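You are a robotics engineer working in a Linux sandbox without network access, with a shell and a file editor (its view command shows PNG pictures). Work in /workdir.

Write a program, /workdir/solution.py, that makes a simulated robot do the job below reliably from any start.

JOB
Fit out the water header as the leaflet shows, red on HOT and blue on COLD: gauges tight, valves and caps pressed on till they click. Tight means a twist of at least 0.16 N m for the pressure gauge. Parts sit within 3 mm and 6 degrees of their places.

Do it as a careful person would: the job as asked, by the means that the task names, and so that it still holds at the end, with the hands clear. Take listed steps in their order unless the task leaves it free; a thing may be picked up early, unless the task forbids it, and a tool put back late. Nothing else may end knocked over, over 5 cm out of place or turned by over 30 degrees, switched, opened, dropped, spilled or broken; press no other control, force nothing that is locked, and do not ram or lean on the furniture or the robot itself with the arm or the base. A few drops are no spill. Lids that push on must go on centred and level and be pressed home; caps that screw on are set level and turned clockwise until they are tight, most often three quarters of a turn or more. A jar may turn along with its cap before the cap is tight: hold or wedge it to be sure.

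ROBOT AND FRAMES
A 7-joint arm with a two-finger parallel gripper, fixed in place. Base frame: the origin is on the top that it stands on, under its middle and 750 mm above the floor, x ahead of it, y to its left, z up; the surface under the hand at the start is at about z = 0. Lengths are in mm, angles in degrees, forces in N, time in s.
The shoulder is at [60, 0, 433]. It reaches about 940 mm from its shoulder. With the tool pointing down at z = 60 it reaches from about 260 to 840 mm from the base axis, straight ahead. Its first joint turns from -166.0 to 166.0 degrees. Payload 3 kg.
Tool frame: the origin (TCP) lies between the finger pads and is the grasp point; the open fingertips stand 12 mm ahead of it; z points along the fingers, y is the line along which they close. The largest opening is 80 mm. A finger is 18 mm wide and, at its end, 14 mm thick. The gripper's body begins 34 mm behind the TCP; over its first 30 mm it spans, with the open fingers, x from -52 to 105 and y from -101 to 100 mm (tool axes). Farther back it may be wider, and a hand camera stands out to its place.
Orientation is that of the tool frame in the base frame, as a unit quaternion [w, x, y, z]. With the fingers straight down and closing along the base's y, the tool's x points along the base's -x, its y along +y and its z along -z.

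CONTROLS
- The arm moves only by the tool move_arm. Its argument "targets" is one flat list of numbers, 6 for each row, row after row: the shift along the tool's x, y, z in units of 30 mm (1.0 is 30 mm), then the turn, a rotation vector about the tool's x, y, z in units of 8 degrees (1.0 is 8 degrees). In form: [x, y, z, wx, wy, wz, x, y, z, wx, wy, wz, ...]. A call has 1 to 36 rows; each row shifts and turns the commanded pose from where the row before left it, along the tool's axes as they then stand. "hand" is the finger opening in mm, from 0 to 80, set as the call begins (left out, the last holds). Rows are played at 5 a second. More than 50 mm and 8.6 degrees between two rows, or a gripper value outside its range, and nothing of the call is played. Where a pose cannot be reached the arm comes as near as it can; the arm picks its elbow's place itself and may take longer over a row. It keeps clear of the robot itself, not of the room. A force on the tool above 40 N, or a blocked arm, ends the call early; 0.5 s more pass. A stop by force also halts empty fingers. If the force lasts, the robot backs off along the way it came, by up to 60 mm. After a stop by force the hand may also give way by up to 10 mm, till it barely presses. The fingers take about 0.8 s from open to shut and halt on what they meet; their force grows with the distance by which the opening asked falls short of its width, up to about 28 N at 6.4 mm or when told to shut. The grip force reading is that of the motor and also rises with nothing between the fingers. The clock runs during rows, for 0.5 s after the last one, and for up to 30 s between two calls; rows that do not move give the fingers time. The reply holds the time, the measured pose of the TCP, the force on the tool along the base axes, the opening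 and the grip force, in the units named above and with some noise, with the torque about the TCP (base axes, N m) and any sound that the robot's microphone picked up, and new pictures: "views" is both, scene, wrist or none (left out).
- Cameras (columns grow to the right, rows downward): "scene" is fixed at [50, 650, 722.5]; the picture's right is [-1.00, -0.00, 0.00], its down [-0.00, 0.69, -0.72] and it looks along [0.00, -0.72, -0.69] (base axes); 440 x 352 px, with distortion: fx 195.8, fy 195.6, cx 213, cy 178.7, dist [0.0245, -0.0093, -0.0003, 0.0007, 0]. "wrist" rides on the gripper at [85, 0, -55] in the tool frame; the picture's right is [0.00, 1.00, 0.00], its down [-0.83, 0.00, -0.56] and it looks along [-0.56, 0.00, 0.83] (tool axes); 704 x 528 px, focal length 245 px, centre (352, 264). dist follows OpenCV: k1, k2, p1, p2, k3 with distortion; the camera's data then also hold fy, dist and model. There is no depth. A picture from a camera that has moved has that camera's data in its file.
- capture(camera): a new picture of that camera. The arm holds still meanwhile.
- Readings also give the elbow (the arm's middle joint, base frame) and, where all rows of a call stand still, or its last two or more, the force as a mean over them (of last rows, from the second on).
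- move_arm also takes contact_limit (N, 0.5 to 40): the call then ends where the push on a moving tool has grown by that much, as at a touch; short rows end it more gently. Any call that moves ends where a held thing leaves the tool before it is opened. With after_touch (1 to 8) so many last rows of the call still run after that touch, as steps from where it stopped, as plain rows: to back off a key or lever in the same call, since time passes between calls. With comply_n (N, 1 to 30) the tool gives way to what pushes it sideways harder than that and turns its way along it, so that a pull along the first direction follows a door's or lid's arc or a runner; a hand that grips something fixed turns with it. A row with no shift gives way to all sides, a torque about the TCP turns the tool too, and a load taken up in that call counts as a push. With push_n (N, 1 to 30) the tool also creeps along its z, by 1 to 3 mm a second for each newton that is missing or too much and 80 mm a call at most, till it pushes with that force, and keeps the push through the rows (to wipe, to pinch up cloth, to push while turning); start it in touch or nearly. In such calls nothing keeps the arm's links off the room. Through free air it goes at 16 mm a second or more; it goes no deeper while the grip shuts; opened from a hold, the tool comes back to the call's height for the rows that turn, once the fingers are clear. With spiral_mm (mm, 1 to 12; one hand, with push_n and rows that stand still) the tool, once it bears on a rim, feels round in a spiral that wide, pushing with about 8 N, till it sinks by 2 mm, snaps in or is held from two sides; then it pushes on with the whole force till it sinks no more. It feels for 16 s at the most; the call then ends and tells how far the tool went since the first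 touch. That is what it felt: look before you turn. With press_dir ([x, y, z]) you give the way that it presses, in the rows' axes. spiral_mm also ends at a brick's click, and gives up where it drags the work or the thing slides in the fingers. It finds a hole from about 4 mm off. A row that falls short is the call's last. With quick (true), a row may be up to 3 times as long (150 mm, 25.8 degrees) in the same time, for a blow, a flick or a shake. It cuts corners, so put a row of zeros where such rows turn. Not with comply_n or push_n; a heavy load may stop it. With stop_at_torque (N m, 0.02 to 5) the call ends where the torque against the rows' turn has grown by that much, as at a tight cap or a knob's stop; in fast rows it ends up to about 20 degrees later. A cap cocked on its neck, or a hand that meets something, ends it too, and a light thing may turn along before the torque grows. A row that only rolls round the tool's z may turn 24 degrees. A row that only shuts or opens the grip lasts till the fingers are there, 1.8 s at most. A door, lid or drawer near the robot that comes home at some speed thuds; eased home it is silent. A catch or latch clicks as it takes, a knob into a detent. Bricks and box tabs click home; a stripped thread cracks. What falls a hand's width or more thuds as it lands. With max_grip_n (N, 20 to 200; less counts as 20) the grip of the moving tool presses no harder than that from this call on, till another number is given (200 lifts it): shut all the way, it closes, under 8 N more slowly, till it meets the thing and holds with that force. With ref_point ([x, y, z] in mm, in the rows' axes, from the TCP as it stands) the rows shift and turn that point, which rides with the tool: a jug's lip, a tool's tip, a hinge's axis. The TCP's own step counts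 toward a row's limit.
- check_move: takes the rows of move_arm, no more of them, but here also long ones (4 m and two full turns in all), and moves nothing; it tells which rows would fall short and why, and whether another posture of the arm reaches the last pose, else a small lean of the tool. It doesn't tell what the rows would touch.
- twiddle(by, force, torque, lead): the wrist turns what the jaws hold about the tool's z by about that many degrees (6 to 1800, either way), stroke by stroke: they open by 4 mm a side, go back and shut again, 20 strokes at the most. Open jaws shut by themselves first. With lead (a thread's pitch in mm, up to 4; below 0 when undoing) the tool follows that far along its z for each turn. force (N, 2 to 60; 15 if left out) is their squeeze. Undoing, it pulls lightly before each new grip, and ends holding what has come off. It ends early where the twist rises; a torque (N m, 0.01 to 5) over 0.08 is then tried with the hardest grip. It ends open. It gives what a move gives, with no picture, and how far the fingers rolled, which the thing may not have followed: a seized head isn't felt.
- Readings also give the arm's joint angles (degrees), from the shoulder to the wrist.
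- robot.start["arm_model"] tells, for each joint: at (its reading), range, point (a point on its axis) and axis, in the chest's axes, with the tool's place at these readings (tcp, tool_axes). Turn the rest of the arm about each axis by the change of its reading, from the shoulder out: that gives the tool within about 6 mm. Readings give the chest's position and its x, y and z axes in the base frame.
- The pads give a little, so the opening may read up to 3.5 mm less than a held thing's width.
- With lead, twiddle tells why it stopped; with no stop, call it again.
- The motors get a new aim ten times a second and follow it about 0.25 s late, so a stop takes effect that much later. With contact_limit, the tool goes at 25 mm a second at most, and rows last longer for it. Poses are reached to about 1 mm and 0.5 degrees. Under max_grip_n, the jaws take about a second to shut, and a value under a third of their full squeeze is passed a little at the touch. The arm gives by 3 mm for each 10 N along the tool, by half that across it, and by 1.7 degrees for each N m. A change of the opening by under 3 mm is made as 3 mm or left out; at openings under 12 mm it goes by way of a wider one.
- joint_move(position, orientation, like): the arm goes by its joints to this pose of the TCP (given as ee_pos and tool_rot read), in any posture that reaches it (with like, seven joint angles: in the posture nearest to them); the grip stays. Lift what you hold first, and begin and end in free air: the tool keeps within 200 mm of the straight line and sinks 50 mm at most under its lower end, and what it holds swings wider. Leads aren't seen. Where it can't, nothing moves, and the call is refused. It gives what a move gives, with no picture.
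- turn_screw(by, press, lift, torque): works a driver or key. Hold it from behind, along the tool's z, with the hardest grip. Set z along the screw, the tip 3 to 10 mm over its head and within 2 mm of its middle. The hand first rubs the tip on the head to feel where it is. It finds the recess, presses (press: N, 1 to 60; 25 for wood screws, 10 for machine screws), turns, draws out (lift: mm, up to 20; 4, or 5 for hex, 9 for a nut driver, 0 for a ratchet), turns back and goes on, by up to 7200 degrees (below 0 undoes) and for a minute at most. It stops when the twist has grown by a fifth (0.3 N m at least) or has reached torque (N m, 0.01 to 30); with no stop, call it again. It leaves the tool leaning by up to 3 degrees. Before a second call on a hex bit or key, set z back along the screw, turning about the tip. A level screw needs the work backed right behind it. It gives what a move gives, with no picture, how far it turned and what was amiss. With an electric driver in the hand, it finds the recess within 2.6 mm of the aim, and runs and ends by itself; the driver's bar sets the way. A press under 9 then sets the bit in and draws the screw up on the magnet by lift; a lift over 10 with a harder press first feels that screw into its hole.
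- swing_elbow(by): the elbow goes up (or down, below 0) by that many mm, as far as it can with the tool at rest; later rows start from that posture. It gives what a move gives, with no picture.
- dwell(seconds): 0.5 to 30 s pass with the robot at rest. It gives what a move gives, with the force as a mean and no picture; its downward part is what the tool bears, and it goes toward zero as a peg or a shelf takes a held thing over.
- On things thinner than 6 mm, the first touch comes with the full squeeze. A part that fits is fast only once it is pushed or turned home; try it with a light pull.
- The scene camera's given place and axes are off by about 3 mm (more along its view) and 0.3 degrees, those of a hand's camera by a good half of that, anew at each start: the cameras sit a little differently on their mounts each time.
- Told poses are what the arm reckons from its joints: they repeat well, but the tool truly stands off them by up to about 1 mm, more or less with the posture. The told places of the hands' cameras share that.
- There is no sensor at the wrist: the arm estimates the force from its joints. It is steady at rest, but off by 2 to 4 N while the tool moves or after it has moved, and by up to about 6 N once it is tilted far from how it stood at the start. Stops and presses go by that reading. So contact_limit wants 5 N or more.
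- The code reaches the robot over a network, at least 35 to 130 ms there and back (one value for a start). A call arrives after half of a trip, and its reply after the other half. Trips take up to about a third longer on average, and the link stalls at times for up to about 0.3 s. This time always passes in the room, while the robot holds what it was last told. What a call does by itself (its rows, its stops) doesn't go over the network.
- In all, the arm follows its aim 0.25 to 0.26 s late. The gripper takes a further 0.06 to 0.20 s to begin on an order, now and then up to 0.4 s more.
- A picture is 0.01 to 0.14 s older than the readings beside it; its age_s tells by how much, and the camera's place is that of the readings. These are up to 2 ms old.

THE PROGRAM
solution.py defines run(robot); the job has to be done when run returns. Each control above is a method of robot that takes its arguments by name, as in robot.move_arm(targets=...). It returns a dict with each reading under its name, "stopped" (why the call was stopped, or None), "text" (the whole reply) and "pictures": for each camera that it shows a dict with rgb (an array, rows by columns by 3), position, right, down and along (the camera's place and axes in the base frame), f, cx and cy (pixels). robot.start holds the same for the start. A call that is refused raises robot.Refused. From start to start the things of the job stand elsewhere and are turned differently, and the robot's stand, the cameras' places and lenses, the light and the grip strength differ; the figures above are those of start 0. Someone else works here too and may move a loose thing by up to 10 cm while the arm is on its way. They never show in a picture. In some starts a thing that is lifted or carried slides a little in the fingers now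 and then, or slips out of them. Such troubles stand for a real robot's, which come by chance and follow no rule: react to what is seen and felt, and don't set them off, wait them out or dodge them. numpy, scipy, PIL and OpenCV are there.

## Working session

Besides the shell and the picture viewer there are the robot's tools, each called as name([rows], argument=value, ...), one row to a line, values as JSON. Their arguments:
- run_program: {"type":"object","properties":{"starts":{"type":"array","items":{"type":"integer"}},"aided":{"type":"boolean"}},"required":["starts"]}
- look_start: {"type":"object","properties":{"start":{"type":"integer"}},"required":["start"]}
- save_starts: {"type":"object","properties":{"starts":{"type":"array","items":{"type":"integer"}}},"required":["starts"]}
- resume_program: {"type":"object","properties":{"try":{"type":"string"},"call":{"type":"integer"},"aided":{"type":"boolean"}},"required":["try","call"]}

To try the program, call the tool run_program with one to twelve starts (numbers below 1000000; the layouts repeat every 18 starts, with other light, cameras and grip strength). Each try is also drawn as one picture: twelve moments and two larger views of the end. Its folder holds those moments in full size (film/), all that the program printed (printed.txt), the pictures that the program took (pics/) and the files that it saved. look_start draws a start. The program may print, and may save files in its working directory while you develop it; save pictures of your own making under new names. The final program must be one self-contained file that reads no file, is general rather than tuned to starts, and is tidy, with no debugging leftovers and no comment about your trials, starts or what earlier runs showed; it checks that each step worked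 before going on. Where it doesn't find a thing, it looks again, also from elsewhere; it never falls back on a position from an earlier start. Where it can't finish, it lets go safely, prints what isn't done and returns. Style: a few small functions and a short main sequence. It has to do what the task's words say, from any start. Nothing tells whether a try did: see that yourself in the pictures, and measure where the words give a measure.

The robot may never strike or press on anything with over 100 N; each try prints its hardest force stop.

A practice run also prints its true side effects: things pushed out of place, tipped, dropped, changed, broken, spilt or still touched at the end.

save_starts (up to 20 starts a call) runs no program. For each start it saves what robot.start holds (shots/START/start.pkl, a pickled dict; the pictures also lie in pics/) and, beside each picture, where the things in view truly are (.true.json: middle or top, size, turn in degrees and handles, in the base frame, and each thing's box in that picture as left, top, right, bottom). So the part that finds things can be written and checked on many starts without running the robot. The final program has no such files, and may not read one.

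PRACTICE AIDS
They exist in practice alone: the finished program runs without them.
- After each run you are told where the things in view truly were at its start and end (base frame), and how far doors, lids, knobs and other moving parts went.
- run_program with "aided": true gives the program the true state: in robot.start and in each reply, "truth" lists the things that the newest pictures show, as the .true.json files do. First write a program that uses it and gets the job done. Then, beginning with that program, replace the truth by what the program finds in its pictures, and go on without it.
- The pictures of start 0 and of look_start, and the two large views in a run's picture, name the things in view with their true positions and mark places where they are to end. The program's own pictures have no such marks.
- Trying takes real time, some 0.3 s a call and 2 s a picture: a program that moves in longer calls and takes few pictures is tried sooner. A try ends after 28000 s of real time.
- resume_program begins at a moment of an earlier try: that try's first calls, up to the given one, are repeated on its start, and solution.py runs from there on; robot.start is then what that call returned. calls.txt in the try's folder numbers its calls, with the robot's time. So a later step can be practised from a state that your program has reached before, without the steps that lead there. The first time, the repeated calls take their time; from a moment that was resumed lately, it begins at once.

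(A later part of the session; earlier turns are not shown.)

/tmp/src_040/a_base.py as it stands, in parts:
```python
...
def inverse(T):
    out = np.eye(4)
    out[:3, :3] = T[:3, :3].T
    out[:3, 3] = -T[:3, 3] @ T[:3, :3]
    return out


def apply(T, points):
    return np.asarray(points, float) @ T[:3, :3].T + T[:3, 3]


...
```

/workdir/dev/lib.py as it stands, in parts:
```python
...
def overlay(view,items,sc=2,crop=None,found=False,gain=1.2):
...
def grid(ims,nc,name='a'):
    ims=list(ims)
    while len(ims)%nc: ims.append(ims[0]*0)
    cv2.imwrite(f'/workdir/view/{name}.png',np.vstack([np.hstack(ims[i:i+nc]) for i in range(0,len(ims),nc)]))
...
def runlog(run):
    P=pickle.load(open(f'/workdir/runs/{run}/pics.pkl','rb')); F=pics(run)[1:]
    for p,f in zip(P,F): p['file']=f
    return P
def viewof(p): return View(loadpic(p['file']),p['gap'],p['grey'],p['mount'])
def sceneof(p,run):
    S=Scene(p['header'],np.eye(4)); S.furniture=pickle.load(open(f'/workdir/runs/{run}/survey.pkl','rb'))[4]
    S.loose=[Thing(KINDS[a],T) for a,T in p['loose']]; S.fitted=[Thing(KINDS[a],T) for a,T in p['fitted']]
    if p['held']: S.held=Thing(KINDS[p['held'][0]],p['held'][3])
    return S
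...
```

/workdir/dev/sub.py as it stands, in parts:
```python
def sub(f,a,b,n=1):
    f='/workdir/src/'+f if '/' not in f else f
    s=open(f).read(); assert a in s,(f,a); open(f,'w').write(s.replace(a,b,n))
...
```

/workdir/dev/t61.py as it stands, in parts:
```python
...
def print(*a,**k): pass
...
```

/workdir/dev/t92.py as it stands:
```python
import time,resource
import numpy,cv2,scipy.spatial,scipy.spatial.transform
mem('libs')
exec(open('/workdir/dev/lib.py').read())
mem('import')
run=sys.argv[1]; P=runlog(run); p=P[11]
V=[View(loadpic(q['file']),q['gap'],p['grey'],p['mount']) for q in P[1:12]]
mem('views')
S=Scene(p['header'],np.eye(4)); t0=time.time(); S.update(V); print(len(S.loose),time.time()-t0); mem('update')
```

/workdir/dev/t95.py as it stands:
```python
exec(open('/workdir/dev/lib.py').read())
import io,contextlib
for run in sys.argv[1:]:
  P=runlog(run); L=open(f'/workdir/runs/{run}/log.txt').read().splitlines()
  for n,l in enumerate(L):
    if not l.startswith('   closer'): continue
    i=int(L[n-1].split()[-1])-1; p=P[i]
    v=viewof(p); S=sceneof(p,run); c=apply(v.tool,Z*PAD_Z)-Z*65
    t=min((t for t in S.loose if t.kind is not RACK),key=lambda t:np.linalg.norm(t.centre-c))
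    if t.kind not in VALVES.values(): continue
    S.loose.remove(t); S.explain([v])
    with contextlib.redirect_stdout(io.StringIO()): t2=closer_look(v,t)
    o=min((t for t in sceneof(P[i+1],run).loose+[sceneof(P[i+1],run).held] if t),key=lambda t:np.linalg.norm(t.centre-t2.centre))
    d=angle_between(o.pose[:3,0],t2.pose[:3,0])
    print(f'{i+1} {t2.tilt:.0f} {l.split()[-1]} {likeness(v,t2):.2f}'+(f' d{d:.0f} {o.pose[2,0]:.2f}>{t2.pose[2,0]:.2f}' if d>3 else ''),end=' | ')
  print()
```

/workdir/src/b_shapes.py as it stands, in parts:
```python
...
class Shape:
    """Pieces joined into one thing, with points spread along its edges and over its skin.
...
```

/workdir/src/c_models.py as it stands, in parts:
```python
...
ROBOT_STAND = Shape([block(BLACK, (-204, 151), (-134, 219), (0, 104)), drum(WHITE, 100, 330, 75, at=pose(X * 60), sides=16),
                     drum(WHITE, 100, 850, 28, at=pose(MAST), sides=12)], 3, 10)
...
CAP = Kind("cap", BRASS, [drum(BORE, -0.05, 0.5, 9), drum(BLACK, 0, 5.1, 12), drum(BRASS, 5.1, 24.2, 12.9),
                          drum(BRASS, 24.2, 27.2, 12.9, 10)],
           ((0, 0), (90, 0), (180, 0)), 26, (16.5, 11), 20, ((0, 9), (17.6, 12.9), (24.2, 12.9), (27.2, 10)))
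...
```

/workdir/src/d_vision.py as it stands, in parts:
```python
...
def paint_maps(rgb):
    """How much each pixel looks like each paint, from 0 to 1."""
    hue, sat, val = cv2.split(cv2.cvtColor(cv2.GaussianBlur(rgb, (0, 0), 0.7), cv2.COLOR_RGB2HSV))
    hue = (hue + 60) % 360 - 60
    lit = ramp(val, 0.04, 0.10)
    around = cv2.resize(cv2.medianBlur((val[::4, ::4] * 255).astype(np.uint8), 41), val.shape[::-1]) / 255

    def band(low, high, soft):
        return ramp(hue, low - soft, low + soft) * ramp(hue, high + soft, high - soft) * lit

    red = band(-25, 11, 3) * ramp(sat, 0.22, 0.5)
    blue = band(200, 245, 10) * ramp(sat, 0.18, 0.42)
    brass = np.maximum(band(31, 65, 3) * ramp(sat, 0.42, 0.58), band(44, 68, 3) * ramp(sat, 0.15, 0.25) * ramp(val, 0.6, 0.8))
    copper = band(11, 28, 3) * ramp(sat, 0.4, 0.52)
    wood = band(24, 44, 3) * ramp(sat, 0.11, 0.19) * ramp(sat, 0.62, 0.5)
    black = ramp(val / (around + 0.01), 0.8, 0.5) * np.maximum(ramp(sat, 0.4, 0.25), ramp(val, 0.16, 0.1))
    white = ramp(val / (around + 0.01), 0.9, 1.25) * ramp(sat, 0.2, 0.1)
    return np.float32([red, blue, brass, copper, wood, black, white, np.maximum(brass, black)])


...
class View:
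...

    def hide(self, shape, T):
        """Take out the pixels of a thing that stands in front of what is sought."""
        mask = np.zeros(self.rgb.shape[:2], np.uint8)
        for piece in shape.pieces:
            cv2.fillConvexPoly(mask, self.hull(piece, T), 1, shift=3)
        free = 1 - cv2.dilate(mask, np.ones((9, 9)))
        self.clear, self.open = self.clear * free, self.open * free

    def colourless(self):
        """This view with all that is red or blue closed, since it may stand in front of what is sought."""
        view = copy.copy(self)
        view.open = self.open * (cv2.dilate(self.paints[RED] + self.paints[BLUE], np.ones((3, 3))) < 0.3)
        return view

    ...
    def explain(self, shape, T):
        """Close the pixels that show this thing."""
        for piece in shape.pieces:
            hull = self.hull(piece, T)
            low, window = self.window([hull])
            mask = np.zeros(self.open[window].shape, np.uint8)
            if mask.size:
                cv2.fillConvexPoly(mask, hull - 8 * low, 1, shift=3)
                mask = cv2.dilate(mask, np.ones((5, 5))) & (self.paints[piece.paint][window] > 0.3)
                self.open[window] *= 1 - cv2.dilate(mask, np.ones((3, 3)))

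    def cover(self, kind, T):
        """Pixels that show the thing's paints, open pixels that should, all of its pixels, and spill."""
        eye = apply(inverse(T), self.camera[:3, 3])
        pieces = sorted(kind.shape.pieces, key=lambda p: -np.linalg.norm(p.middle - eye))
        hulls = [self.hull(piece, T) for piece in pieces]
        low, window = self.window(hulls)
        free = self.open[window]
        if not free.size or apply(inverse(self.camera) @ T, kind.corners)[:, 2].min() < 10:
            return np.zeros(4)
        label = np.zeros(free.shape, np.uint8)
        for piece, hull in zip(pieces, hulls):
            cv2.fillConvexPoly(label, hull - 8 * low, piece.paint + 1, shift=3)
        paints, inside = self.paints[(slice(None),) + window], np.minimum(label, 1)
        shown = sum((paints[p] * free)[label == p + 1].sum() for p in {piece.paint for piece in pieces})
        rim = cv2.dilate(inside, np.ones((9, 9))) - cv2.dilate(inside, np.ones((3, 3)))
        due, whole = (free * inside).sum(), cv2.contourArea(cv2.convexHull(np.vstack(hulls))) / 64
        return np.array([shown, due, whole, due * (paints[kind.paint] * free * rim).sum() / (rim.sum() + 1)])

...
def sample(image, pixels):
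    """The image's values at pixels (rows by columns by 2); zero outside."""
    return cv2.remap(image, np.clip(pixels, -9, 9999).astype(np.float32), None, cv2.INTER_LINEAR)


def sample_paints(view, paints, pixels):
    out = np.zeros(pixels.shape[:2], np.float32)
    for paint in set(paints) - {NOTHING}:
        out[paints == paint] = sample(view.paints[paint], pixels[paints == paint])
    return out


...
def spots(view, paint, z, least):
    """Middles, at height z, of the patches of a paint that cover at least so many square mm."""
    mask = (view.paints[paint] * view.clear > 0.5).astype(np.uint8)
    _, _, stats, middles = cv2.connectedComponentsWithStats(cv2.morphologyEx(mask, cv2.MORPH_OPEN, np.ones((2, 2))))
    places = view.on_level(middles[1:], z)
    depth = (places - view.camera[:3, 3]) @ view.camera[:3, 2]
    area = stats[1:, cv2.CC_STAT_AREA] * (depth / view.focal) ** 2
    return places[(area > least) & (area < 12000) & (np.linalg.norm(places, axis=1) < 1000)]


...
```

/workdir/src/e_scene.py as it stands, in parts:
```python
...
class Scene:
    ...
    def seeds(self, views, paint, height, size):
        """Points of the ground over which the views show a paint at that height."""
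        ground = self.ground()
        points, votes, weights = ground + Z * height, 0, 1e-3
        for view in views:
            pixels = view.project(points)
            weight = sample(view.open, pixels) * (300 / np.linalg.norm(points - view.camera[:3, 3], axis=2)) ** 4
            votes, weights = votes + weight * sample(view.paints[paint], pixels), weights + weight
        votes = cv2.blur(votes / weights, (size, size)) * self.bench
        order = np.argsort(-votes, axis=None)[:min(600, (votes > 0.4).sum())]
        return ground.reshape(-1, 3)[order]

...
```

```bash
cd /workdir; export OMP_NUM_THREADS=1; grep -n "\.paints" src/*.py dev/lib.py | cut -c1-60; python3 - <<'E'
exec(open('/workdir/dev/sub.py').read())
sub('d_vision.py','''    """How much each pixel looks like each paint, from 0 to 1."""''','''    """How much each pixel looks like each paint, from 0 to 255."""''')
sub('d_vision.py','    return np.float32([red, blue, brass, copper, wood, black, white, np.maximum(brass, black)])','    return np.uint8([255 * paint + 0.5 for paint in (red, blue, brass, copper, wood, black, white, np.maximum(brass, black))])')
sub('d_vision.py','''    def hide(self, shape, T):''','''    def paint(self, paint, window=...):
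        return self.paints[paint][window] / np.float32(255)

    def paint_at(self, paint, pixels):
        return sample(self.paints[paint], pixels) / np.float32(255)

    def hide(self, shape, T):''')
sub('d_vision.py','self.paints[RED] + self.paints[BLUE]','self.paint(RED) + self.paint(BLUE)')
sub('d_vision.py','self.paints[piece.paint][window] > 0.3','self.paint(piece.paint, window) > 0.3')
sub('d_vision.py','''        paints, inside = self.paints[(slice(None),) + window], np.minimum(label, 1)
        shown = sum((paints[p] * free)[label == p + 1].sum() for p in {piece.paint for piece in pieces})
''','''        paints, inside = {piece.paint: self.paint(piece.paint, window) * free for piece in pieces}, np.minimum(label, 1)
        shown = sum(paints[paint][label == paint + 1].sum() for paint in paints)
''')
sub('d_vision.py','(paints[kind.paint] * free * rim).sum()','(paints[kind.paint] * rim).sum()')
sub('d_vision.py','sample(view.paints[paint], pixels[paints == paint])','view.paint_at(paint, pixels[paints == paint])')
sub('d_vision.py','(view.paints[paint] * view.clear > 0.5)','(view.paint(paint) * view.clear > 0.5)')
sub('e_scene.py','sample(view.paints[paint], pixels)','view.paint_at(paint, pixels)')
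E
grep -n "\.paints" src/*.py | cut -c1-100; python3 dev/t92.py 040_start3009; python3 dev/t95.py 040_start3011; rm -rf /tmp/r3009; mv runs/040_start3009 /tmp/r3009;  python3 dev/t87.py 040 2>&1 | tail -8 | cut -c1-100; ./build.sh
```

```text
src/d_vision.py:65:        self.paints = paint_maps(self.rgb
src/d_vision.py:89:        view.open = self.open * (cv2.dila
src/d_vision.py:110:                mask = cv2.dilate(mask, 
src/d_vision.py:125:        paints, inside = self.paints[(sl
src/d_vision.py:150:        out[paints == paint] = sample(vi
src/d_vision.py:254:    mask = (view.paints[paint] * view.cl
src/e_scene.py:237:            votes, weights = votes + weig
src/d_vision.py:65:        self.paints = paint_maps(self.rgb)
src/d_vision.py:79:        return self.paints[paint][window] / np.float32(255)
src/d_vision.py:82:        return sample(self.paints[paint], pixels) / np.float32(255)
libs 79 ['79108']
import 139 ['139444']
views 267 ['245724']
22 13.345834016799927
update 267 ['260480']
32 90 1.79 1.80 | 34 0 1.49 1.49 | 37 91 1.74 1.74 | 39 90 1.66 1.66 | 40 90 1.72 1.72 d25 -0.00>-0.21 | 42 0 1.36 1.36 | 48 91 1.77 1.77 | 50 0 1.47 1.47 | 53 89 1.83 1.83 | 55 0 1.37 1.37 | 59 90 1.75 1.75 | 61 0 1.39 1.39 | 66 90 1.59 1.59 | 68 90 1.76 1.77 | 70 0 1.4 1.40 | 
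040_start3008 22 22 [] 13 []
040_start3011 22 22 [] 12 []
040_start3012 22 22 [] 12 []
040_start3014 22 22 [] 10 []
040_start3015 22 22 [] 12 []
040_start3018 22 22 [] 12 []
040_start3022 22 22 [] 10 []
1886 solution.py
```

run_program(starts=[3027,3006,3007,3010,3013,3016,3017,3019,3020,3021])

```text
start 3027: the program ran to its end; ended at 1354 s after 810 calls; force stops 0; side effects: none; picture: runs/041_start3027/film.png
truly, at the start (base frame, mm): red pipe stub middle [108.0, 277.0, 45.0], turned -22.0 degrees; red pipe stub middle [62.0, 295.0, 45.0], turned -22.0 degrees; red pipe stub middle [16.0, 314.0, 45.0], turned -22.0 degrees; blue pipe stub middle [470.0, 448.0, 45.0], turned -11.0 degrees; blue pipe stub middle [519.0, 438.0, 45.0], turned -11.0 degrees; blue pipe stub middle [568.0, 429.0, 45.0], turned -11.0 degrees; red valve middle [258.0, 265.0, 11.0], turned -129.0 degrees; test cap middle [-128.0, 371.0, 14.0], turned 98.0 degrees; red valve middle [15.0, 415.0, 11.0], turned 151.0 degrees; test cap middle [333.0, 310.0, 14.0], turned 100.0 degrees; red valve middle [-218.0, 403.0, 11.0], turned 97.0 degrees; test cap middle [-76.0, 395.0, 14.0], turned -128.0 degrees; blue valve middle [672.0, 327.0, 11.0], turned 156.0 degrees; test cap middle [496.0, 316.0, 14.0], turned 55.0 degrees; blue valve middle [521.0, 175.0, 11.0], turned -172.0 degrees; test cap middle [526.0, 249.0, 14.0], turned 29.0 degrees
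truly, at the end (base frame, mm): red pipe stub middle [276.0, 482.0, 134.0], turned -19.0 degrees; red pipe stub middle [201.0, 482.0, 134.0], turned -18.0 degrees; red pipe stub middle [125.0, 482.0, 134.0], turned -20.0 degrees; blue pipe stub middle [126.0, 398.0, 134.0], turned -121.0 degrees; blue pipe stub middle [276.0, 398.0, 134.0], turned -36.0 degrees; blue pipe stub middle [201.0, 398.0, 134.0], turned -55.0 degrees; red valve middle [200.0, 476.0, 85.0], turned 1.0 degrees; test cap middle [276.0, 398.0, 170.0], turned 50.0 degrees; red valve middle [275.0, 476.0, 85.0], turned 0.0 degrees; test cap middle [126.0, 398.0, 170.0], turned 103.0 degrees; red valve middle [125.0, 476.0, 85.0], turned 1.0 degrees; test cap middle [201.0, 398.0, 170.0], turned 45.0 degrees; blue valve middle [200.0, 392.0, 85.0], turned -1.0 degrees; test cap middle [126.0, 482.0, 170.0], turned 9.0 degrees; blue valve middle [125.0, 392.0, 85.0], turned -1.0 degrees; test cap middle [276.0, 482.0, 170.0], turned -57.0 degrees
NOT HOME red valve on HOT outlet 1 True
The cap on COLD outlet 2: the part slipped out of the fingers.
All parts are fitted.
calls 810 t 1354.4 cpu 122

start 3006: the program ran to its end; ended at 1331 s after 782 calls; force stops 0; side effects: none; picture: runs/041_start3006/film.png
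truly, at the start (base frame, mm): red pipe stub middle [168.0, 206.0, 45.0], turned -54.0 degrees; red pipe stub middle [138.0, 247.0, 45.0], turned -54.0 degrees; red pipe stub middle [108.0, 287.0, 45.0], turned -54.0 degrees; blue pipe stub middle [613.0, -141.0, 45.0], turned -49.0 degrees; blue pipe stub middle [645.0, -179.0, 45.0], turned -49.0 degrees; blue pipe stub middle [678.0, -217.0, 45.0], turned -49.0 degrees; red valve middle [290.0, -40.0, 11.0], turned 161.0 degrees; test cap middle [-44.0, 380.0, 14.0], turned -163.0 degrees; red valve middle [368.0, 22.0, 11.0], turned -43.0 degrees; test cap middle [303.0, 236.0, 14.0], turned 136.0 degrees; red valve middle [107.0, 422.0, 11.0], turned -120.0 degrees; test cap middle [259.0, 317.0, 14.0], turned -18.0 degrees; blue valve middle [649.0, -36.0, 11.0], turned -48.0 degrees; test cap middle [419.0, -134.0, 14.0], turned 32.0 degrees; blue valve middle [676.0, -342.0, 11.0], turned -168.0 degrees; test cap middle [436.0, -38.0, 14.0], turned -14.0 degrees
truly, at the end (base frame, mm): red pipe stub middle [500.0, 111.0, 134.0], turned 80.0 degrees; red pipe stub middle [447.0, 164.0, 134.0], turned 70.0 degrees; red pipe stub middle [394.0, 217.0, 134.0], turned -88.0 degrees; blue pipe stub middle [387.0, 104.0, 134.0], turned -135.0 degrees; blue pipe stub middle [335.0, 158.0, 134.0], turned -163.0 degrees; blue pipe stub middle [441.0, 52.0, 134.0], turned -134.0 degrees; red valve middle [496.0, 107.0, 85.0], turned -44.0 degrees; test cap middle [335.0, 158.0, 170.0], turned -161.0 degrees; red valve middle [443.0, 160.0, 85.0], turned -44.0 degrees; test cap middle [441.0, 52.0, 170.0], turned -125.0 degrees; red valve middle [390.0, 213.0, 85.0], turned -44.0 degrees; test cap middle [501.0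, 111.0, 170.0], turned 30.0 degrees; blue valve middle [383.0, 100.0, 85.0], turned -44.0 degrees; test cap middle [447.0, 164.0, 170.0], turned 150.0 degrees; blue valve middle [436.0, 48.0, 85.0], turned -45.0 degrees; test cap middle [387.0, 104.0, 170.0], turned 26.0 degrees
MOVED red valve [ 437.52 -376.5    28.5 ]
NOT HOME red valve on HOT outlet 1 True
MOVED blue valve [ 437.94 -375.54   13.7 ]
All parts are fitted.
calls 782 t 1330.8 cpu 131

start 3007: the program ran to its end; ended at 1375 s after 752 calls; force stops 0; side effects: none; picture: runs/041_start3007/film.png
truly, at the start (base frame, mm): red pipe stub middle [271.0, 188.0, 45.0], turned -70.0 degrees; red pipe stub middle [255.0, 235.0, 45.0], turned -70.0 degrees; red pipe stub middle [238.0, 282.0, 45.0], turned -70.0 degrees; blue pipe stub middle [614.0, -107.0, 45.0], turned -14.0 degrees; blue pipe stub middle [662.0, -119.0, 45.0], turned -14.0 degrees; blue pipe stub middle [711.0, -131.0, 45.0], turned -14.0 degrees; red valve middle [351.0, 65.0, 11.0], turned 16.0 degrees; test cap middle [148.0, 311.0, 14.0], turned -118.0 degrees; red valve middle [261.0, 459.0, 11.0], turned -163.0 degrees; test cap middle [300.0, 113.0, 14.0], turned 69.0 degrees; red valve middle [300.0, 361.0, 11.0], turned 19.0 degrees; test cap middle [377.0, 329.0, 14.0], turned 15.0 degrees; blue valve middle [447.0, -246.0, 11.0], turned 88.0 degrees; test cap middle [544.0, -397.0, 14.0], turned -176.0 degrees; blue valve middle [731.0, -274.0, 11.0], turned -173.0 degrees; test cap middle [350.0, -115.0, 14.0], turned 81.0 degrees
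truly, at the end (base frame, mm): red pipe stub middle [535.0, 147.0, 134.0], turned -58.0 degrees; red pipe stub middle [481.0, 200.0, 134.0], turned -53.0 degrees; red pipe stub middle [429.0, 253.0, 134.0], turned -88.0 degrees; blue pipe stub middle [369.0, 194.0, 134.0], turned -106.0 degrees; blue pipe stub middle [422.0, 141.0, 134.0], turned -107.0 degrees; blue pipe stub middle [476.0, 88.0, 134.0], turned -8.0 degrees; red valve middle [425.0, 249.0, 85.0], turned -46.0 degrees; test cap middle [135.0, 215.0, 14.0], turned -123.0 degrees; red valve middle [531.0, 142.0, 85.0], turned -45.0 degrees; test cap middle [428.0, 254.0, 170.0], turned 108.0 degrees; red valve middle [478.0, 196.0, 85.0], turned -46.0 degrees; test cap middle [422.0, 141.0, 170.0], turned 98.0 degrees; blue valve middle [472.0, 83.0, 85.0], turned -46.0 degrees; test cap middle [535.0, 147.0, 170.0], turned -150.0 degrees; blue valve middle [365.0, 189.0, 85.0], turned -46.0 degrees; test cap middle [369.0, 194.0, 170.0], turned 64.0 degrees
MOVED red valve [ 474.27 -337.94   28.5 ]
The red valve on HOT outlet 2: the part slipped out of the fingers.
MOVED red valve [ 473.2 -338.4   28.5]
MOVED blue valve [ 658.51 -268.56   28.5 ]
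MOVED blue valve [ 403.26 -267.84   13.7 ]
MOVED blue valve [ 404.34 -267.99   28.5 ]
The cap on COLD outlet 1: the part slipped out of the fingers.
MOVED cap [145.46 309.44  13.65]
MOVED cap [138.37 247.33  13.66]
The cap on COLD outlet 3: the hand cannot get at the cap.
The cap on COLD outlet 3: the hand cannot get at the cap.
The cap on COLD outlet 3: the hand cannot get at the cap.
The cap on COLD outlet 3: the hand cannot get at the cap.
The cap on COLD outlet 3: the hand cannot get at the cap.
The cap on COLD outlet 3: the hand cannot get at the cap.
The cap on COLD outlet 3: the hand cannot get at the cap.
The cap on COLD outlet 3: the hand cannot get at the cap.
The cap on COLD outlet 3: the hand cannot get at the cap.
Stopped: cap on COLD outlet 3 could not be fitted.
Not done: cap on COLD outlet 3
calls 752 t 1375.1 cpu 186

start 3010: the program ran to its end; ended at 1547 s after 930 calls; force stops 0; side effects: none; picture: runs/041_start3010/film.png
truly, at the start (base frame, mm): red pipe stub middle [392.0, 214.0, 45.0], turned -49.0 degrees; red pipe stub middle [359.0, 252.0, 45.0], turned -49.0 degrees; red pipe stub middle [326.0, 290.0, 45.0], turned -49.0 degrees; blue pipe stub middle [754.0, -78.0, 45.0], turned -38.0 degrees; blue pipe stub middle [793.0, -109.0, 45.0], turned -38.0 degrees; blue pipe stub middle [833.0, -139.0, 45.0], turned -38.0 degrees; red valve middle [328.0, -121.0, 11.0], turned 24.0 degrees; test cap middle [537.0, -58.0, 14.0], turned 34.0 degrees; red valve middle [154.0, 398.0, 11.0], turned 143.0 degrees; test cap middle [267.0, 58.0, 14.0], turned -7.0 degrees; red valve middle [388.0, 342.0, 11.0], turned 4.0 degrees; test cap middle [285.0, 133.0, 14.0], turned 9.0 degrees; blue valve middle [628.0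, -211.0, 11.0], turned 58.0 degrees; test cap middle [495.0, -25.0, 14.0], turned -101.0 degrees; blue valve middle [684.0, -158.0, 11.0], turned 151.0 degrees; test cap middle [603.0, -371.0, 14.0], turned 171.0 degrees
truly, at the end (base frame, mm): red pipe stub middle [501.0, 182.0, 134.0], turned 14.0 degrees; red pipe stub middle [609.0, 77.0, 134.0], turned 166.0 degrees; red pipe stub middle [554.0, 129.0, 134.0], turned 180.0 degrees; blue pipe stub middle [442.0, 123.0, 134.0], turned -137.0 degrees; blue pipe stub middle [494.0, 70.0, 134.0], turned -45.0 degrees; blue pipe stub middle [548.0, 16.0, 134.0], turned 46.0 degrees; red valve middle [549.0, 125.0, 85.0], turned -45.0 degrees; test cap middle [549.0, 17.0, 170.0], turned 84.0 degrees; red valve middle [496.0, 178.0, 85.0], turned -44.0 degrees; test cap middle [610.0, 78.0, 170.0], turned -134.0 degrees; red valve middle [603.0, 72.0, 85.0], turned -45.0 degrees; test cap middle [555.0, 130.0, 170.0], turned -6.0 degrees; blue valve middle [437.0, 119.0, 85.0], turned -46.0 degrees; test cap middle [495.0, 70.0, 170.0], turned -49.0 degrees; blue valve middle [543.0, 12.0, 85.0], turned -44.0 degrees; test cap middle [501.0, 182.0, 170.0], turned -96.0 degrees
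The red valve on HOT outlet 1: the part slipped out of the fingers.
The red valve on HOT outlet 3: the part slipped out of the fingers.
MOVED blue valve [ 461.03 -182.51   28.5 ]
MOVED blue valve [ 459.72 -182.58   13.69]
MOVED blue valve [ 461.96 -182.73   28.5 ]
The blue valve on COLD outlet 3: the part slipped out of the fingers.
The cap on HOT outlet 2: the part slipped out of the fingers.
MOVED cap [ 519.65 -234.33   13.65]
All parts are fitted.
calls 930 t 1546.8 cpu 147

start 3013: the program ran to its end; ended at 1214 s after 708 calls; force stops 0; side effects: none; picture: runs/041_start3013/film.png
truly, at the start (base frame, mm): red pipe stub middle [435.0, -50.0, 45.0], turned -90.0 degrees; red pipe stub middle [435.0, 0.0, 45.0], turned -90.0 degrees; red pipe stub middle [435.0, 50.0, 45.0], turned -90.0 degrees; blue pipe stub middle [399.0, -529.0, 45.0], turned -102.0 degrees; blue pipe stub middle [388.0, -577.0, 45.0], turned -102.0 degrees; blue pipe stub middle [377.0, -626.0, 45.0], turned -102.0 degrees; red valve middle [288.0, -283.0, 11.0], turned 98.0 degrees; test cap middle [309.0, -167.0, 14.0], turned -19.0 degrees; red valve middle [257.0, 135.0, 11.0], turned -28.0 degrees; test cap middle [507.0, -51.0, 14.0], turned 59.0 degrees; red valve middle [498.0, 13.0, 11.0], turned -148.0 degrees; test cap middle [335.0, -40.0, 14.0], turned -94.0 degrees; blue valve middle [288.0, -241.0, 11.0], turned -79.0 degrees; test cap middle [155.0, -383.0, 14.0], turned 32.0 degrees; blue valve middle [252.0, -388.0, 11.0], turned 68.0 degrees; test cap middle [495.0, -624.0, 14.0], turned -156.0 degrees
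truly, at the end (base frame, mm): red pipe stub middle [482.0, -251.0, 134.0], turned -120.0 degrees; red pipe stub middle [482.0, -326.0, 134.0], turned -100.0 degrees; red pipe stub middle [482.0, -176.0, 134.0], turned -87.0 degrees; blue pipe stub middle [398.0, -175.0, 134.0], turned 166.0 degrees; blue pipe stub middle [398.0, -251.0, 134.0], turned -134.0 degrees; blue pipe stub middle [398.0, -326.0, 134.0], turned -121.0 degrees; red valve middle [476.0, -250.0, 85.0], turned -90.0 degrees; test cap middle [399.0, -326.0, 170.0], turned -16.0 degrees; red valve middle [476.0, -175.0, 85.0], turned -91.0 degrees; test cap middle [482.0, -176.0, 170.0], turned 31.0 degrees; red valve middle [476.0, -325.0, 85.0], turned -89.0 degrees; test cap middle [398.0, -251.0, 170.0], turned -89.0 degrees; blue valve middle [392.0, -175.0, 85.0], turned -91.0 degrees; test cap middle [482.0, -251.0, 170.0], turned 122.0 degrees; blue valve middle [392.0, -325.0, 85.0], turned -89.0 degrees; test cap middle [482.0, -326.0, 170.0], turned 152.0 degrees
MOVED blue valve [ 193.99 -526.75   28.5 ]
All parts are fitted.
calls 708 t 1214.2 cpu 103

start 3016: the program ran to its end; ended at 1370 s after 785 calls; force stops 0; side effects: none; picture: runs/041_start3016/film.png
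truly, at the start (base frame, mm): red pipe stub middle [427.0, 281.0, 45.0], turned -81.0 degrees; red pipe stub middle [420.0, 331.0, 45.0], turned -81.0 degrees; red pipe stub middle [412.0, 380.0, 45.0], turned -81.0 degrees; blue pipe stub middle [360.0, -189.0, 45.0], turned -95.0 degrees; blue pipe stub middle [355.0, -238.0, 45.0], turned -95.0 degrees; red valve middle [230.0, 412.0, 11.0], turned -12.0 degrees; test cap middle [367.0, 481.0, 14.0], turned 77.0 degrees; red valve middle [517.0, 511.0, 11.0], turned -92.0 degrees; test cap middle [284.0, 83.0, 14.0], turned -63.0 degrees; red valve middle [509.0, 288.0, 11.0], turned 79.0 degrees; test cap middle [259.0, 537.0, 14.0], turned 159.0 degrees; blue valve middle [105.0, -281.0, 11.0], turned 66.0 degrees; test cap middle [495.0, -183.0, 14.0], turned -88.0 degrees; blue valve middle [484.0, -380.0, 11.0], turned 80.0 degrees; test cap middle [287.0, -3.0, 14.0], turned 54.0 degrees; blue valve middle [436.0, -496.0, 11.0], turned 70.0 degrees
truly, at the end (base frame, mm): red pipe stub middle [483.0, 24.0, 134.0], turned -180.0 degrees; red pipe stub middle [484.0, 175.0, 134.0], turned 90.0 degrees; red pipe stub middle [483.0, 100.0, 134.0], turned 91.0 degrees; blue pipe stub middle [400.0, 26.0, 134.0], turned -26.0 degrees; blue pipe stub middle [399.0, 100.0, 134.0], turned -136.0 degrees; blue pipe stub middle [399.0, 175.0, 134.0], turned -137.0 degrees; red valve middle [476.0, 100.0, 85.0], turned -90.0 degrees; test cap middle [400.0, 175.0, 170.0], turned 79.0 degrees; red valve middle [477.0, 175.0, 85.0], turned -90.0 degrees; test cap middle [485.0, 175.0, 170.0], turned -101.0 degrees; red valve middle [477.0, 25.0, 85.0], turned -90.0 degrees; test cap middle [484.0, 24.0, 170.0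], turned 52.0 degrees; blue valve middle [393.0, 175.0, 85.0], turned -90.0 degrees; test cap middle [400.0, 100.0, 170.0], turned 178.0 degrees; blue valve middle [393.0, 100.0, 85.0], turned -91.0 degrees; test cap middle [400.0, 26.0, 170.0], turned -70.0 degrees
MOVED cap [287.72  -3.02  13.62]
MOVED cap [225.39  -1.43  13.65]
MOVED blue valve [ 114.62 -355.33   13.69]
MOVED blue valve [195.31 405.47  13.69]
All parts are fitted.
calls 785 t 1369.8 cpu 117

start 3017: the program ran to its end; ended at 1336 s after 780 calls; force stops 0; side effects: none; picture: runs/041_start3017/film.png
truly, at the start (base frame, mm): red pipe stub middle [246.0, 259.0, 45.0], turned -66.0 degrees; red pipe stub middle [226.0, 305.0, 45.0], turned -66.0 degrees; red pipe stub middle [206.0, 351.0, 45.0], turned -66.0 degrees; blue pipe stub middle [710.0, -23.0, 45.0], turned -36.0 degrees; blue pipe stub middle [750.0, -52.0, 45.0], turned -36.0 degrees; blue pipe stub middle [791.0, -82.0, 45.0], turned -36.0 degrees; red valve middle [339.0, 88.0, 11.0], turned -113.0 degrees; test cap middle [279.0, 124.0, 14.0], turned -131.0 degrees; red valve middle [319.0, 393.0, 11.0], turned -4.0 degrees; test cap middle [248.0, 72.0, 14.0], turned 28.0 degrees; red valve middle [106.0, 504.0, 11.0], turned -76.0 degrees; test cap middle [220.0, 429.0, 14.0], turned 115.0 degrees; blue valve middle [572.0, -152.0, 11.0], turned -130.0 degrees; test cap middle [665.0, -234.0, 14.0], turned -66.0 degrees; blue valve middle [354.0, -63.0, 11.0], turned -170.0 degrees; test cap middle [509.0, -28.0, 14.0], turned -87.0 degrees
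truly, at the end (base frame, mm): red pipe stub middle [535.0, 146.0, 134.0], turned -72.0 degrees; red pipe stub middle [482.0, 199.0, 134.0], turned -45.0 degrees; red pipe stub middle [429.0, 252.0, 134.0], turned -47.0 degrees; blue pipe stub middle [369.0, 193.0, 134.0], turned -137.0 degrees; blue pipe stub middle [423.0, 140.0, 134.0], turned -120.0 degrees; blue pipe stub middle [477.0, 86.0, 134.0], turned -34.0 degrees; red valve middle [531.0, 142.0, 85.0], turned -45.0 degrees; test cap middle [482.0, 199.0, 170.0], turned -86.0 degrees; red valve middle [478.0, 195.0, 85.0], turned -44.0 degrees; test cap middle [429.0, 252.0, 170.0], turned 63.0 degrees; red valve middle [425.0, 248.0, 85.0], turned -46.0 degrees; test cap middle [423.0, 140.0, 170.0], turned 78.0 degrees; blue valve middle [472.0, 83.0, 85.0], turned -46.0 degrees; test cap middle [369.0, 193.0, 170.0], turned 19.0 degrees; blue valve middle [366.0, 189.0, 85.0], turned -45.0 degrees; test cap middle [477.0, 86.0, 170.0], turned -56.0 degrees
All parts are fitted.
calls 780 t 1335.8 cpu 125

start 3019: the program ran to its end; ended at 1325 s after 770 calls; force stops 0; side effects: none; picture: runs/041_start3019/film.png
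truly, at the start (base frame, mm): red pipe stub middle [390.0, 221.0, 45.0], turned -46.0 degrees; red pipe stub middle [355.0, 257.0, 45.0], turned -46.0 degrees; red pipe stub middle [321.0, 293.0, 45.0], turned -46.0 degrees; blue pipe stub middle [739.0, -135.0, 45.0], turned -48.0 degrees; blue pipe stub middle [772.0, -172.0, 45.0], turned -48.0 degrees; blue pipe stub middle [806.0, -209.0, 45.0], turned -48.0 degrees; red valve middle [435.0, 301.0, 11.0], turned 147.0 degrees; test cap middle [396.0, -31.0, 14.0], turned -132.0 degrees; red valve middle [115.0, 334.0, 11.0], turned -48.0 degrees; test cap middle [260.0, 427.0, 14.0], turned 4.0 degrees; red valve middle [297.0, 90.0, 11.0], turned 34.0 degrees; test cap middle [244.0, 238.0, 14.0], turned -169.0 degrees; blue valve middle [549.0, -225.0, 11.0], turned 95.0 degrees; test cap middle [665.0, -351.0, 14.0], turned -17.0 degrees; blue valve middle [738.0, -404.0, 11.0], turned -124.0 degrees; test cap middle [661.0, -150.0, 14.0], turned -92.0 degrees
truly, at the end (base frame, mm): red pipe stub middle [499.0, 182.0, 134.0], turned 15.0 degrees; red pipe stub middle [605.0, 76.0, 134.0], turned 164.0 degrees; red pipe stub middle [552.0, 129.0, 134.0], turned 180.0 degrees; blue pipe stub middle [440.0, 123.0, 134.0], turned -137.0 degrees; blue pipe stub middle [493.0, 70.0, 134.0], turned -52.0 degrees; blue pipe stub middle [546.0, 17.0, 134.0], turned -51.0 degrees; red valve middle [602.0, 72.0, 85.0], turned -45.0 degrees; test cap middle [440.0, 123.0, 170.0], turned 173.0 degrees; red valve middle [549.0, 125.0, 85.0], turned -45.0 degrees; test cap middle [499.0, 182.0, 170.0], turned 49.0 degrees; red valve middle [496.0, 178.0, 85.0], turned -46.0 degrees; test cap middle [493.0,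 70.0, 170.0], turned 179.0 degrees; blue valve middle [542.0, 12.0, 85.0], turned -45.0 degrees; test cap middle [552.0, 129.0, 170.0], turned 15.0 degrees; blue valve middle [489.0, 65.0, 85.0], turned -45.0 degrees; test cap middle [605.0, 76.0, 170.0], turned -14.0 degrees
The red valve on HOT outlet 2: the part slipped out of the fingers.
The blue valve on COLD outlet 2: the part slipped out of the fingers.
MOVED blue valve [ 502.01 -367.39   28.5 ]
All parts are fitted.
calls 770 t 1325.0 cpu 109

start 3020: the program ran to its end; ended at 1296 s after 783 calls; force stops 0; side effects: none; picture: runs/041_start3020/film.png
truly, at the start (base frame, mm): red pipe stub middle [366.0, 265.0, 45.0], turned -46.0 degrees; red pipe stub middle [332.0, 301.0, 45.0], turned -46.0 degrees; red pipe stub middle [297.0, 337.0, 45.0], turned -46.0 degrees; blue pipe stub middle [734.0, -3.0, 45.0], turned -47.0 degrees; blue pipe stub middle [768.0, -39.0, 45.0], turned -47.0 degrees; blue pipe stub middle [802.0, -76.0, 45.0], turned -47.0 degrees; red valve middle [337.0, 111.0, 11.0], turned -97.0 degrees; test cap middle [183.0, 317.0, 14.0], turned -90.0 degrees; red valve middle [331.0, 428.0, 11.0], turned -128.0 degrees; test cap middle [392.0, 1.0, 14.0], turned 21.0 degrees; red valve middle [400.0, 342.0, 11.0], turned -165.0 degrees; test cap middle [142.0, 235.0, 14.0], turned 36.0 degrees; blue valve middle [378.0, -121.0, 11.0], turned -140.0 degrees; test cap middle [572.0, -126.0, 14.0], turned 162.0 degrees; blue valve middle [627.0, -302.0, 11.0], turned 171.0 degrees; test cap middle [702.0, -268.0, 14.0], turned 32.0 degrees
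truly, at the end (base frame, mm): red pipe stub middle [571.0, 111.0, 134.0], turned 15.0 degrees; red pipe stub middle [464.0, 217.0, 134.0], turned -47.0 degrees; red pipe stub middle [517.0, 164.0, 134.0], turned -62.0 degrees; blue pipe stub middle [405.0, 158.0, 134.0], turned -16.0 degrees; blue pipe stub middle [458.0, 105.0, 134.0], turned -17.0 degrees; blue pipe stub middle [511.0, 51.0, 134.0], turned -73.0 degrees; red valve middle [460.0, 213.0, 85.0], turned -44.0 degrees; test cap middle [571.0, 111.0, 170.0], turned -72.0 degrees; red valve middle [514.0, 160.0, 85.0], turned -45.0 degrees; test cap middle [458.0, 105.0, 170.0], turned 46.0 degrees; red valve middle [566.0, 107.0, 85.0], turned -46.0 degrees; test cap middle [511.0, 51.0, 170.0], turned 80.0 degrees; blue valve middle [454.0, 101.0, 85.0], turned -45.0 degrees; test cap middle [405.0, 158.0, 170.0], turned 99.0 degrees; blue valve middle [401.0, 154.0, 85.0], turned -45.0 degrees; test cap middle [518.0, 164.0, 170.0], turned 6.0 degrees
The gauge on COLD: the part slipped out of the fingers.
MOVED blue valve [ 454.59 -289.95   28.5 ]
The blue valve on COLD outlet 3: the part slipped out of the fingers.
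All parts are fitted.
calls 783 t 1295.5 cpu 108

start 3021: the program ran to its end; ended at 1347 s after 780 calls; force stops 0; side effects: none; picture: runs/041_start3021/film.png
truly, at the start (base frame, mm): red pipe stub middle [429.0, 41.0, 45.0], turned -93.0 degrees; red pipe stub middle [431.0, 91.0, 45.0], turned -93.0 degrees; red pipe stub middle [433.0, 140.0, 45.0], turned -93.0 degrees; blue pipe stub middle [440.0, -425.0, 45.0], turned -89.0 degrees; blue pipe stub middle [441.0, -475.0, 45.0], turned -89.0 degrees; blue pipe stub middle [442.0, -525.0, 45.0], turned -89.0 degrees; red valve middle [512.0, 36.0, 11.0], turned 44.0 degrees; test cap middle [321.0, -230.0, 14.0], turned -120.0 degrees; red valve middle [219.0, -111.0, 11.0], turned -166.0 degrees; test cap middle [286.0, 52.0, 14.0], turned 28.0 degrees; red valve middle [332.0, -70.0, 14.0], turned -21.0 degrees; test cap middle [355.0, 170.0, 14.0], turned 165.0 degrees; blue valve middle [480.0, -600.0, 11.0], turned -179.0 degrees; test cap middle [337.0, -472.0, 14.0], turned -86.0 degrees; blue valve middle [234.0, -303.0, 11.0], turned 67.0 degrees; test cap middle [395.0, -663.0, 14.0], turned -6.0 degrees
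truly, at the end (base frame, mm): red pipe stub middle [482.0, -224.0, 134.0], turned -46.0 degrees; red pipe stub middle [482.0, -150.0, 134.0], turned 164.0 degrees; red pipe stub middle [482.0, -75.0, 134.0], turned 164.0 degrees; blue pipe stub middle [398.0, -75.0, 134.0], turned 165.0 degrees; blue pipe stub middle [398.0, -151.0, 134.0], turned -179.0 degrees; blue pipe stub middle [398.0, -225.0, 134.0], turned 180.0 degrees; red valve middle [476.0, -150.0, 85.0], turned -90.0 degrees; test cap middle [399.0, -224.0, 170.0], turned -126.0 degrees; red valve middle [476.0, -75.0, 85.0], turned -90.0 degrees; test cap middle [398.0, -151.0, 170.0], turned -28.0 degrees; red valve middle [476.0, -225.0, 85.0], turned -89.0 degrees; test cap middle [398.0, -75.0, 170.0], turned 55.0 degrees; blue valve middle [392.0, -150.0, 85.0], turned -90.0 degrees; test cap middle [482.0, -75.0, 170.0], turned -31.0 degrees; blue valve middle [392.0, -75.0, 85.0], turned -90.0 degrees; test cap middle [482.0, -224.0, 170.0], turned -55.0 degrees
MOVED red valve [  74.74 -365.14   13.72]
The red valve on HOT outlet 3: a move fell short.
NOT HOME red valve on HOT outlet 3 True
MOVED blue valve [ 255.49 -585.14   28.5 ]
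MOVED blue valve [ 214.73 -364.78   23.54]
MOVED blue valve [ 214.92 -364.92   28.5 ]
All parts are fitted.
calls 780 t 1346.5 cpu 135
```

```bash
cd /workdir; export OMP_NUM_THREADS=1; tail -52 runs/041_start3007/log.txt | cut -c1-170 | grep -v -E "joint_move|cannot get|move_arm"; cat dev/t70.py
```

```text
   site [ 0.22  0.05 -0.09]
   foot 157.87602663430326 mouth 174.5 seat 155.5
   pressed 155.9793409866604 snap 11.5
 #728 picture 99
   on seat 0.93 0.51 0.76
   seen cap on COLD outlet 2 [ 0.57 -0.09  1.43] [0.07 0.22 0.17]
take cap on COLD outlet 3 [-276.22 -167.5    13.66] 0 [ 16. 101. -30.   0.   0.  18.   0.] 11.4 True
 #732 picture 100
   closer 0.05 0.11
MOVED cap [138.37 247.33  13.66]
 #737 picture 101
Stopped: cap on COLD outlet 3 could not be fitted.
Not done: cap on COLD outlet 3
 #752 picture 102
calls 752 t 1375.1 cpu 186
exec(open('/workdir/dev/lib.py').read())
ims=[]
for run,i,c in eval(sys.argv[1]):
    P=runlog(run); p=P[i-1]; v=viewof(p); S=sceneof(P[min(i,len(P)-1)],run)
    items=[(t.kind.shape,t.pose) for t in S.loose+S.fitted if apply(inverse(v.camera),t.centre)[2]>20]
    u=v.project(apply(S.header,c)); u=np.clip(u,(110,80),(594,448)).round()
    im=overlay(v,items,sc=2,crop=(u[0]-110,u[1]-80,u[0]+110,u[1]+80)); cv2.putText(im,f'{run[4:]} {i}',(3,16),0,.55,(0,255,255),2); ims.append(im)
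    for t in p['truth'] or []:
        h=apply(inverse(S.header),t['centre'])
        if np.linalg.norm(h-c)<45: print(run,i,t['name'],h.round(),'tilt',t.get('tilt'),'yaw',t.get('yaw'))
grid(ims,4)
```

```bash
cd /workdir; export OMP_NUM_THREADS=1; grep -n -E "^(take cap|MOVED cap|The cap|clear)|picture 8[5-9]" runs/041_start3007/log.txt | cut -c1-150 | head -22; cat > dev/t96.py <<'E'
exec(open('/workdir/dev/lib.py').read())
run='041_start3007';P=runlog(run); ims=[]
for i in eval(sys.argv[1]):
    p=P[i-1]; v=viewof(p); S=sceneof(P[min(i,len(P)-1)],run)
    items=[(t.kind.shape,t.pose) for t in S.loose if apply(inverse(v.camera),t.centre)[2]>20]+[(Shape(ROBOT_STAND.pieces[:1],3,10),np.eye(4))]
    im=overlay(v,items,1.0,gain=1.4); cv2.putText(im,str(i),(3,16),0,.55,(0,255,255),2); ims.append(im); print(i,v.camera[:3,3],[t.centre for t in S.loose if t.kind is CAP])
grid(ims,2)
E
python3 dev/t96.py '(100,101)'
```

```text
40:clear cap [ -67.94 -147.92   13.61] (16.5, 285.08611745555316, -30, 0, 0, 18, 0)
761:take cap on HOT outlet 1 [ 215.64 -185.9    13.65] 0 [ 16. -44.   0.   0.   0.  18.   0.] 0.0 True
794:take cap on HOT outlet 2 [ 351.64 -216.89   13.61] 0 [ 16. 120.   0.   0.   0.  18.   0.] 0.0 True
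799: #624 picture 85
810: #634 picture 86
823: #643 picture 87
826:take cap on HOT outlet 3 [ 463.75 -336.47   13.63] 0 [16. 19.  0.  0.  0. 18.  0.] 0.0 True
830: #647 picture 88
840: #656 picture 89
855:take cap on COLD outlet 1 [-315.42 -115.22   13.62] 0 [ 16.  42. -15.   0.   0.  18.   0.] 2.8 True
865:The cap on COLD outlet 1: the part slipped out of the fingers.
872:take cap on COLD outlet 1 [ 129.   -274.03   13.62] 0 [ 16.  62. -15.   0.   0.  18.   0.] 2.8 True
904:take cap on COLD outlet 2 [-315.08 -118.54   13.65] 0 [ 16.  27. -15.   0.   0.  18.   0.] 2.8 True
909:MOVED cap [145.46 309.44  13.65]
910:take cap on COLD outlet 2 [-166.14   58.55   13.61] 0 [ 16. 321.   0.   0.   0.  18.   0.] 6.4 True
941:take cap on COLD outlet 3 [-276.22 -167.5    13.66] 0 [ 16. 101. -30.   0.   0.  18.   0.] 11.4 True
947:MOVED cap [138.37 247.33  13.66]
953:The cap on COLD outlet 3: the hand cannot get at the cap.
955:The cap on COLD outlet 3: the hand cannot get at the cap.
957:The cap on COLD outlet 3: the hand cannot get at the cap.
959:The cap on COLD outlet 3: the hand cannot get at the cap.
961:The cap on COLD outlet 3: the hand cannot get at the cap.
100 [145.96 205.59 175.61] []
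101 [ 98.6  234.53 340.2 ] [array([134.28, 215.76,  13.65])]
```

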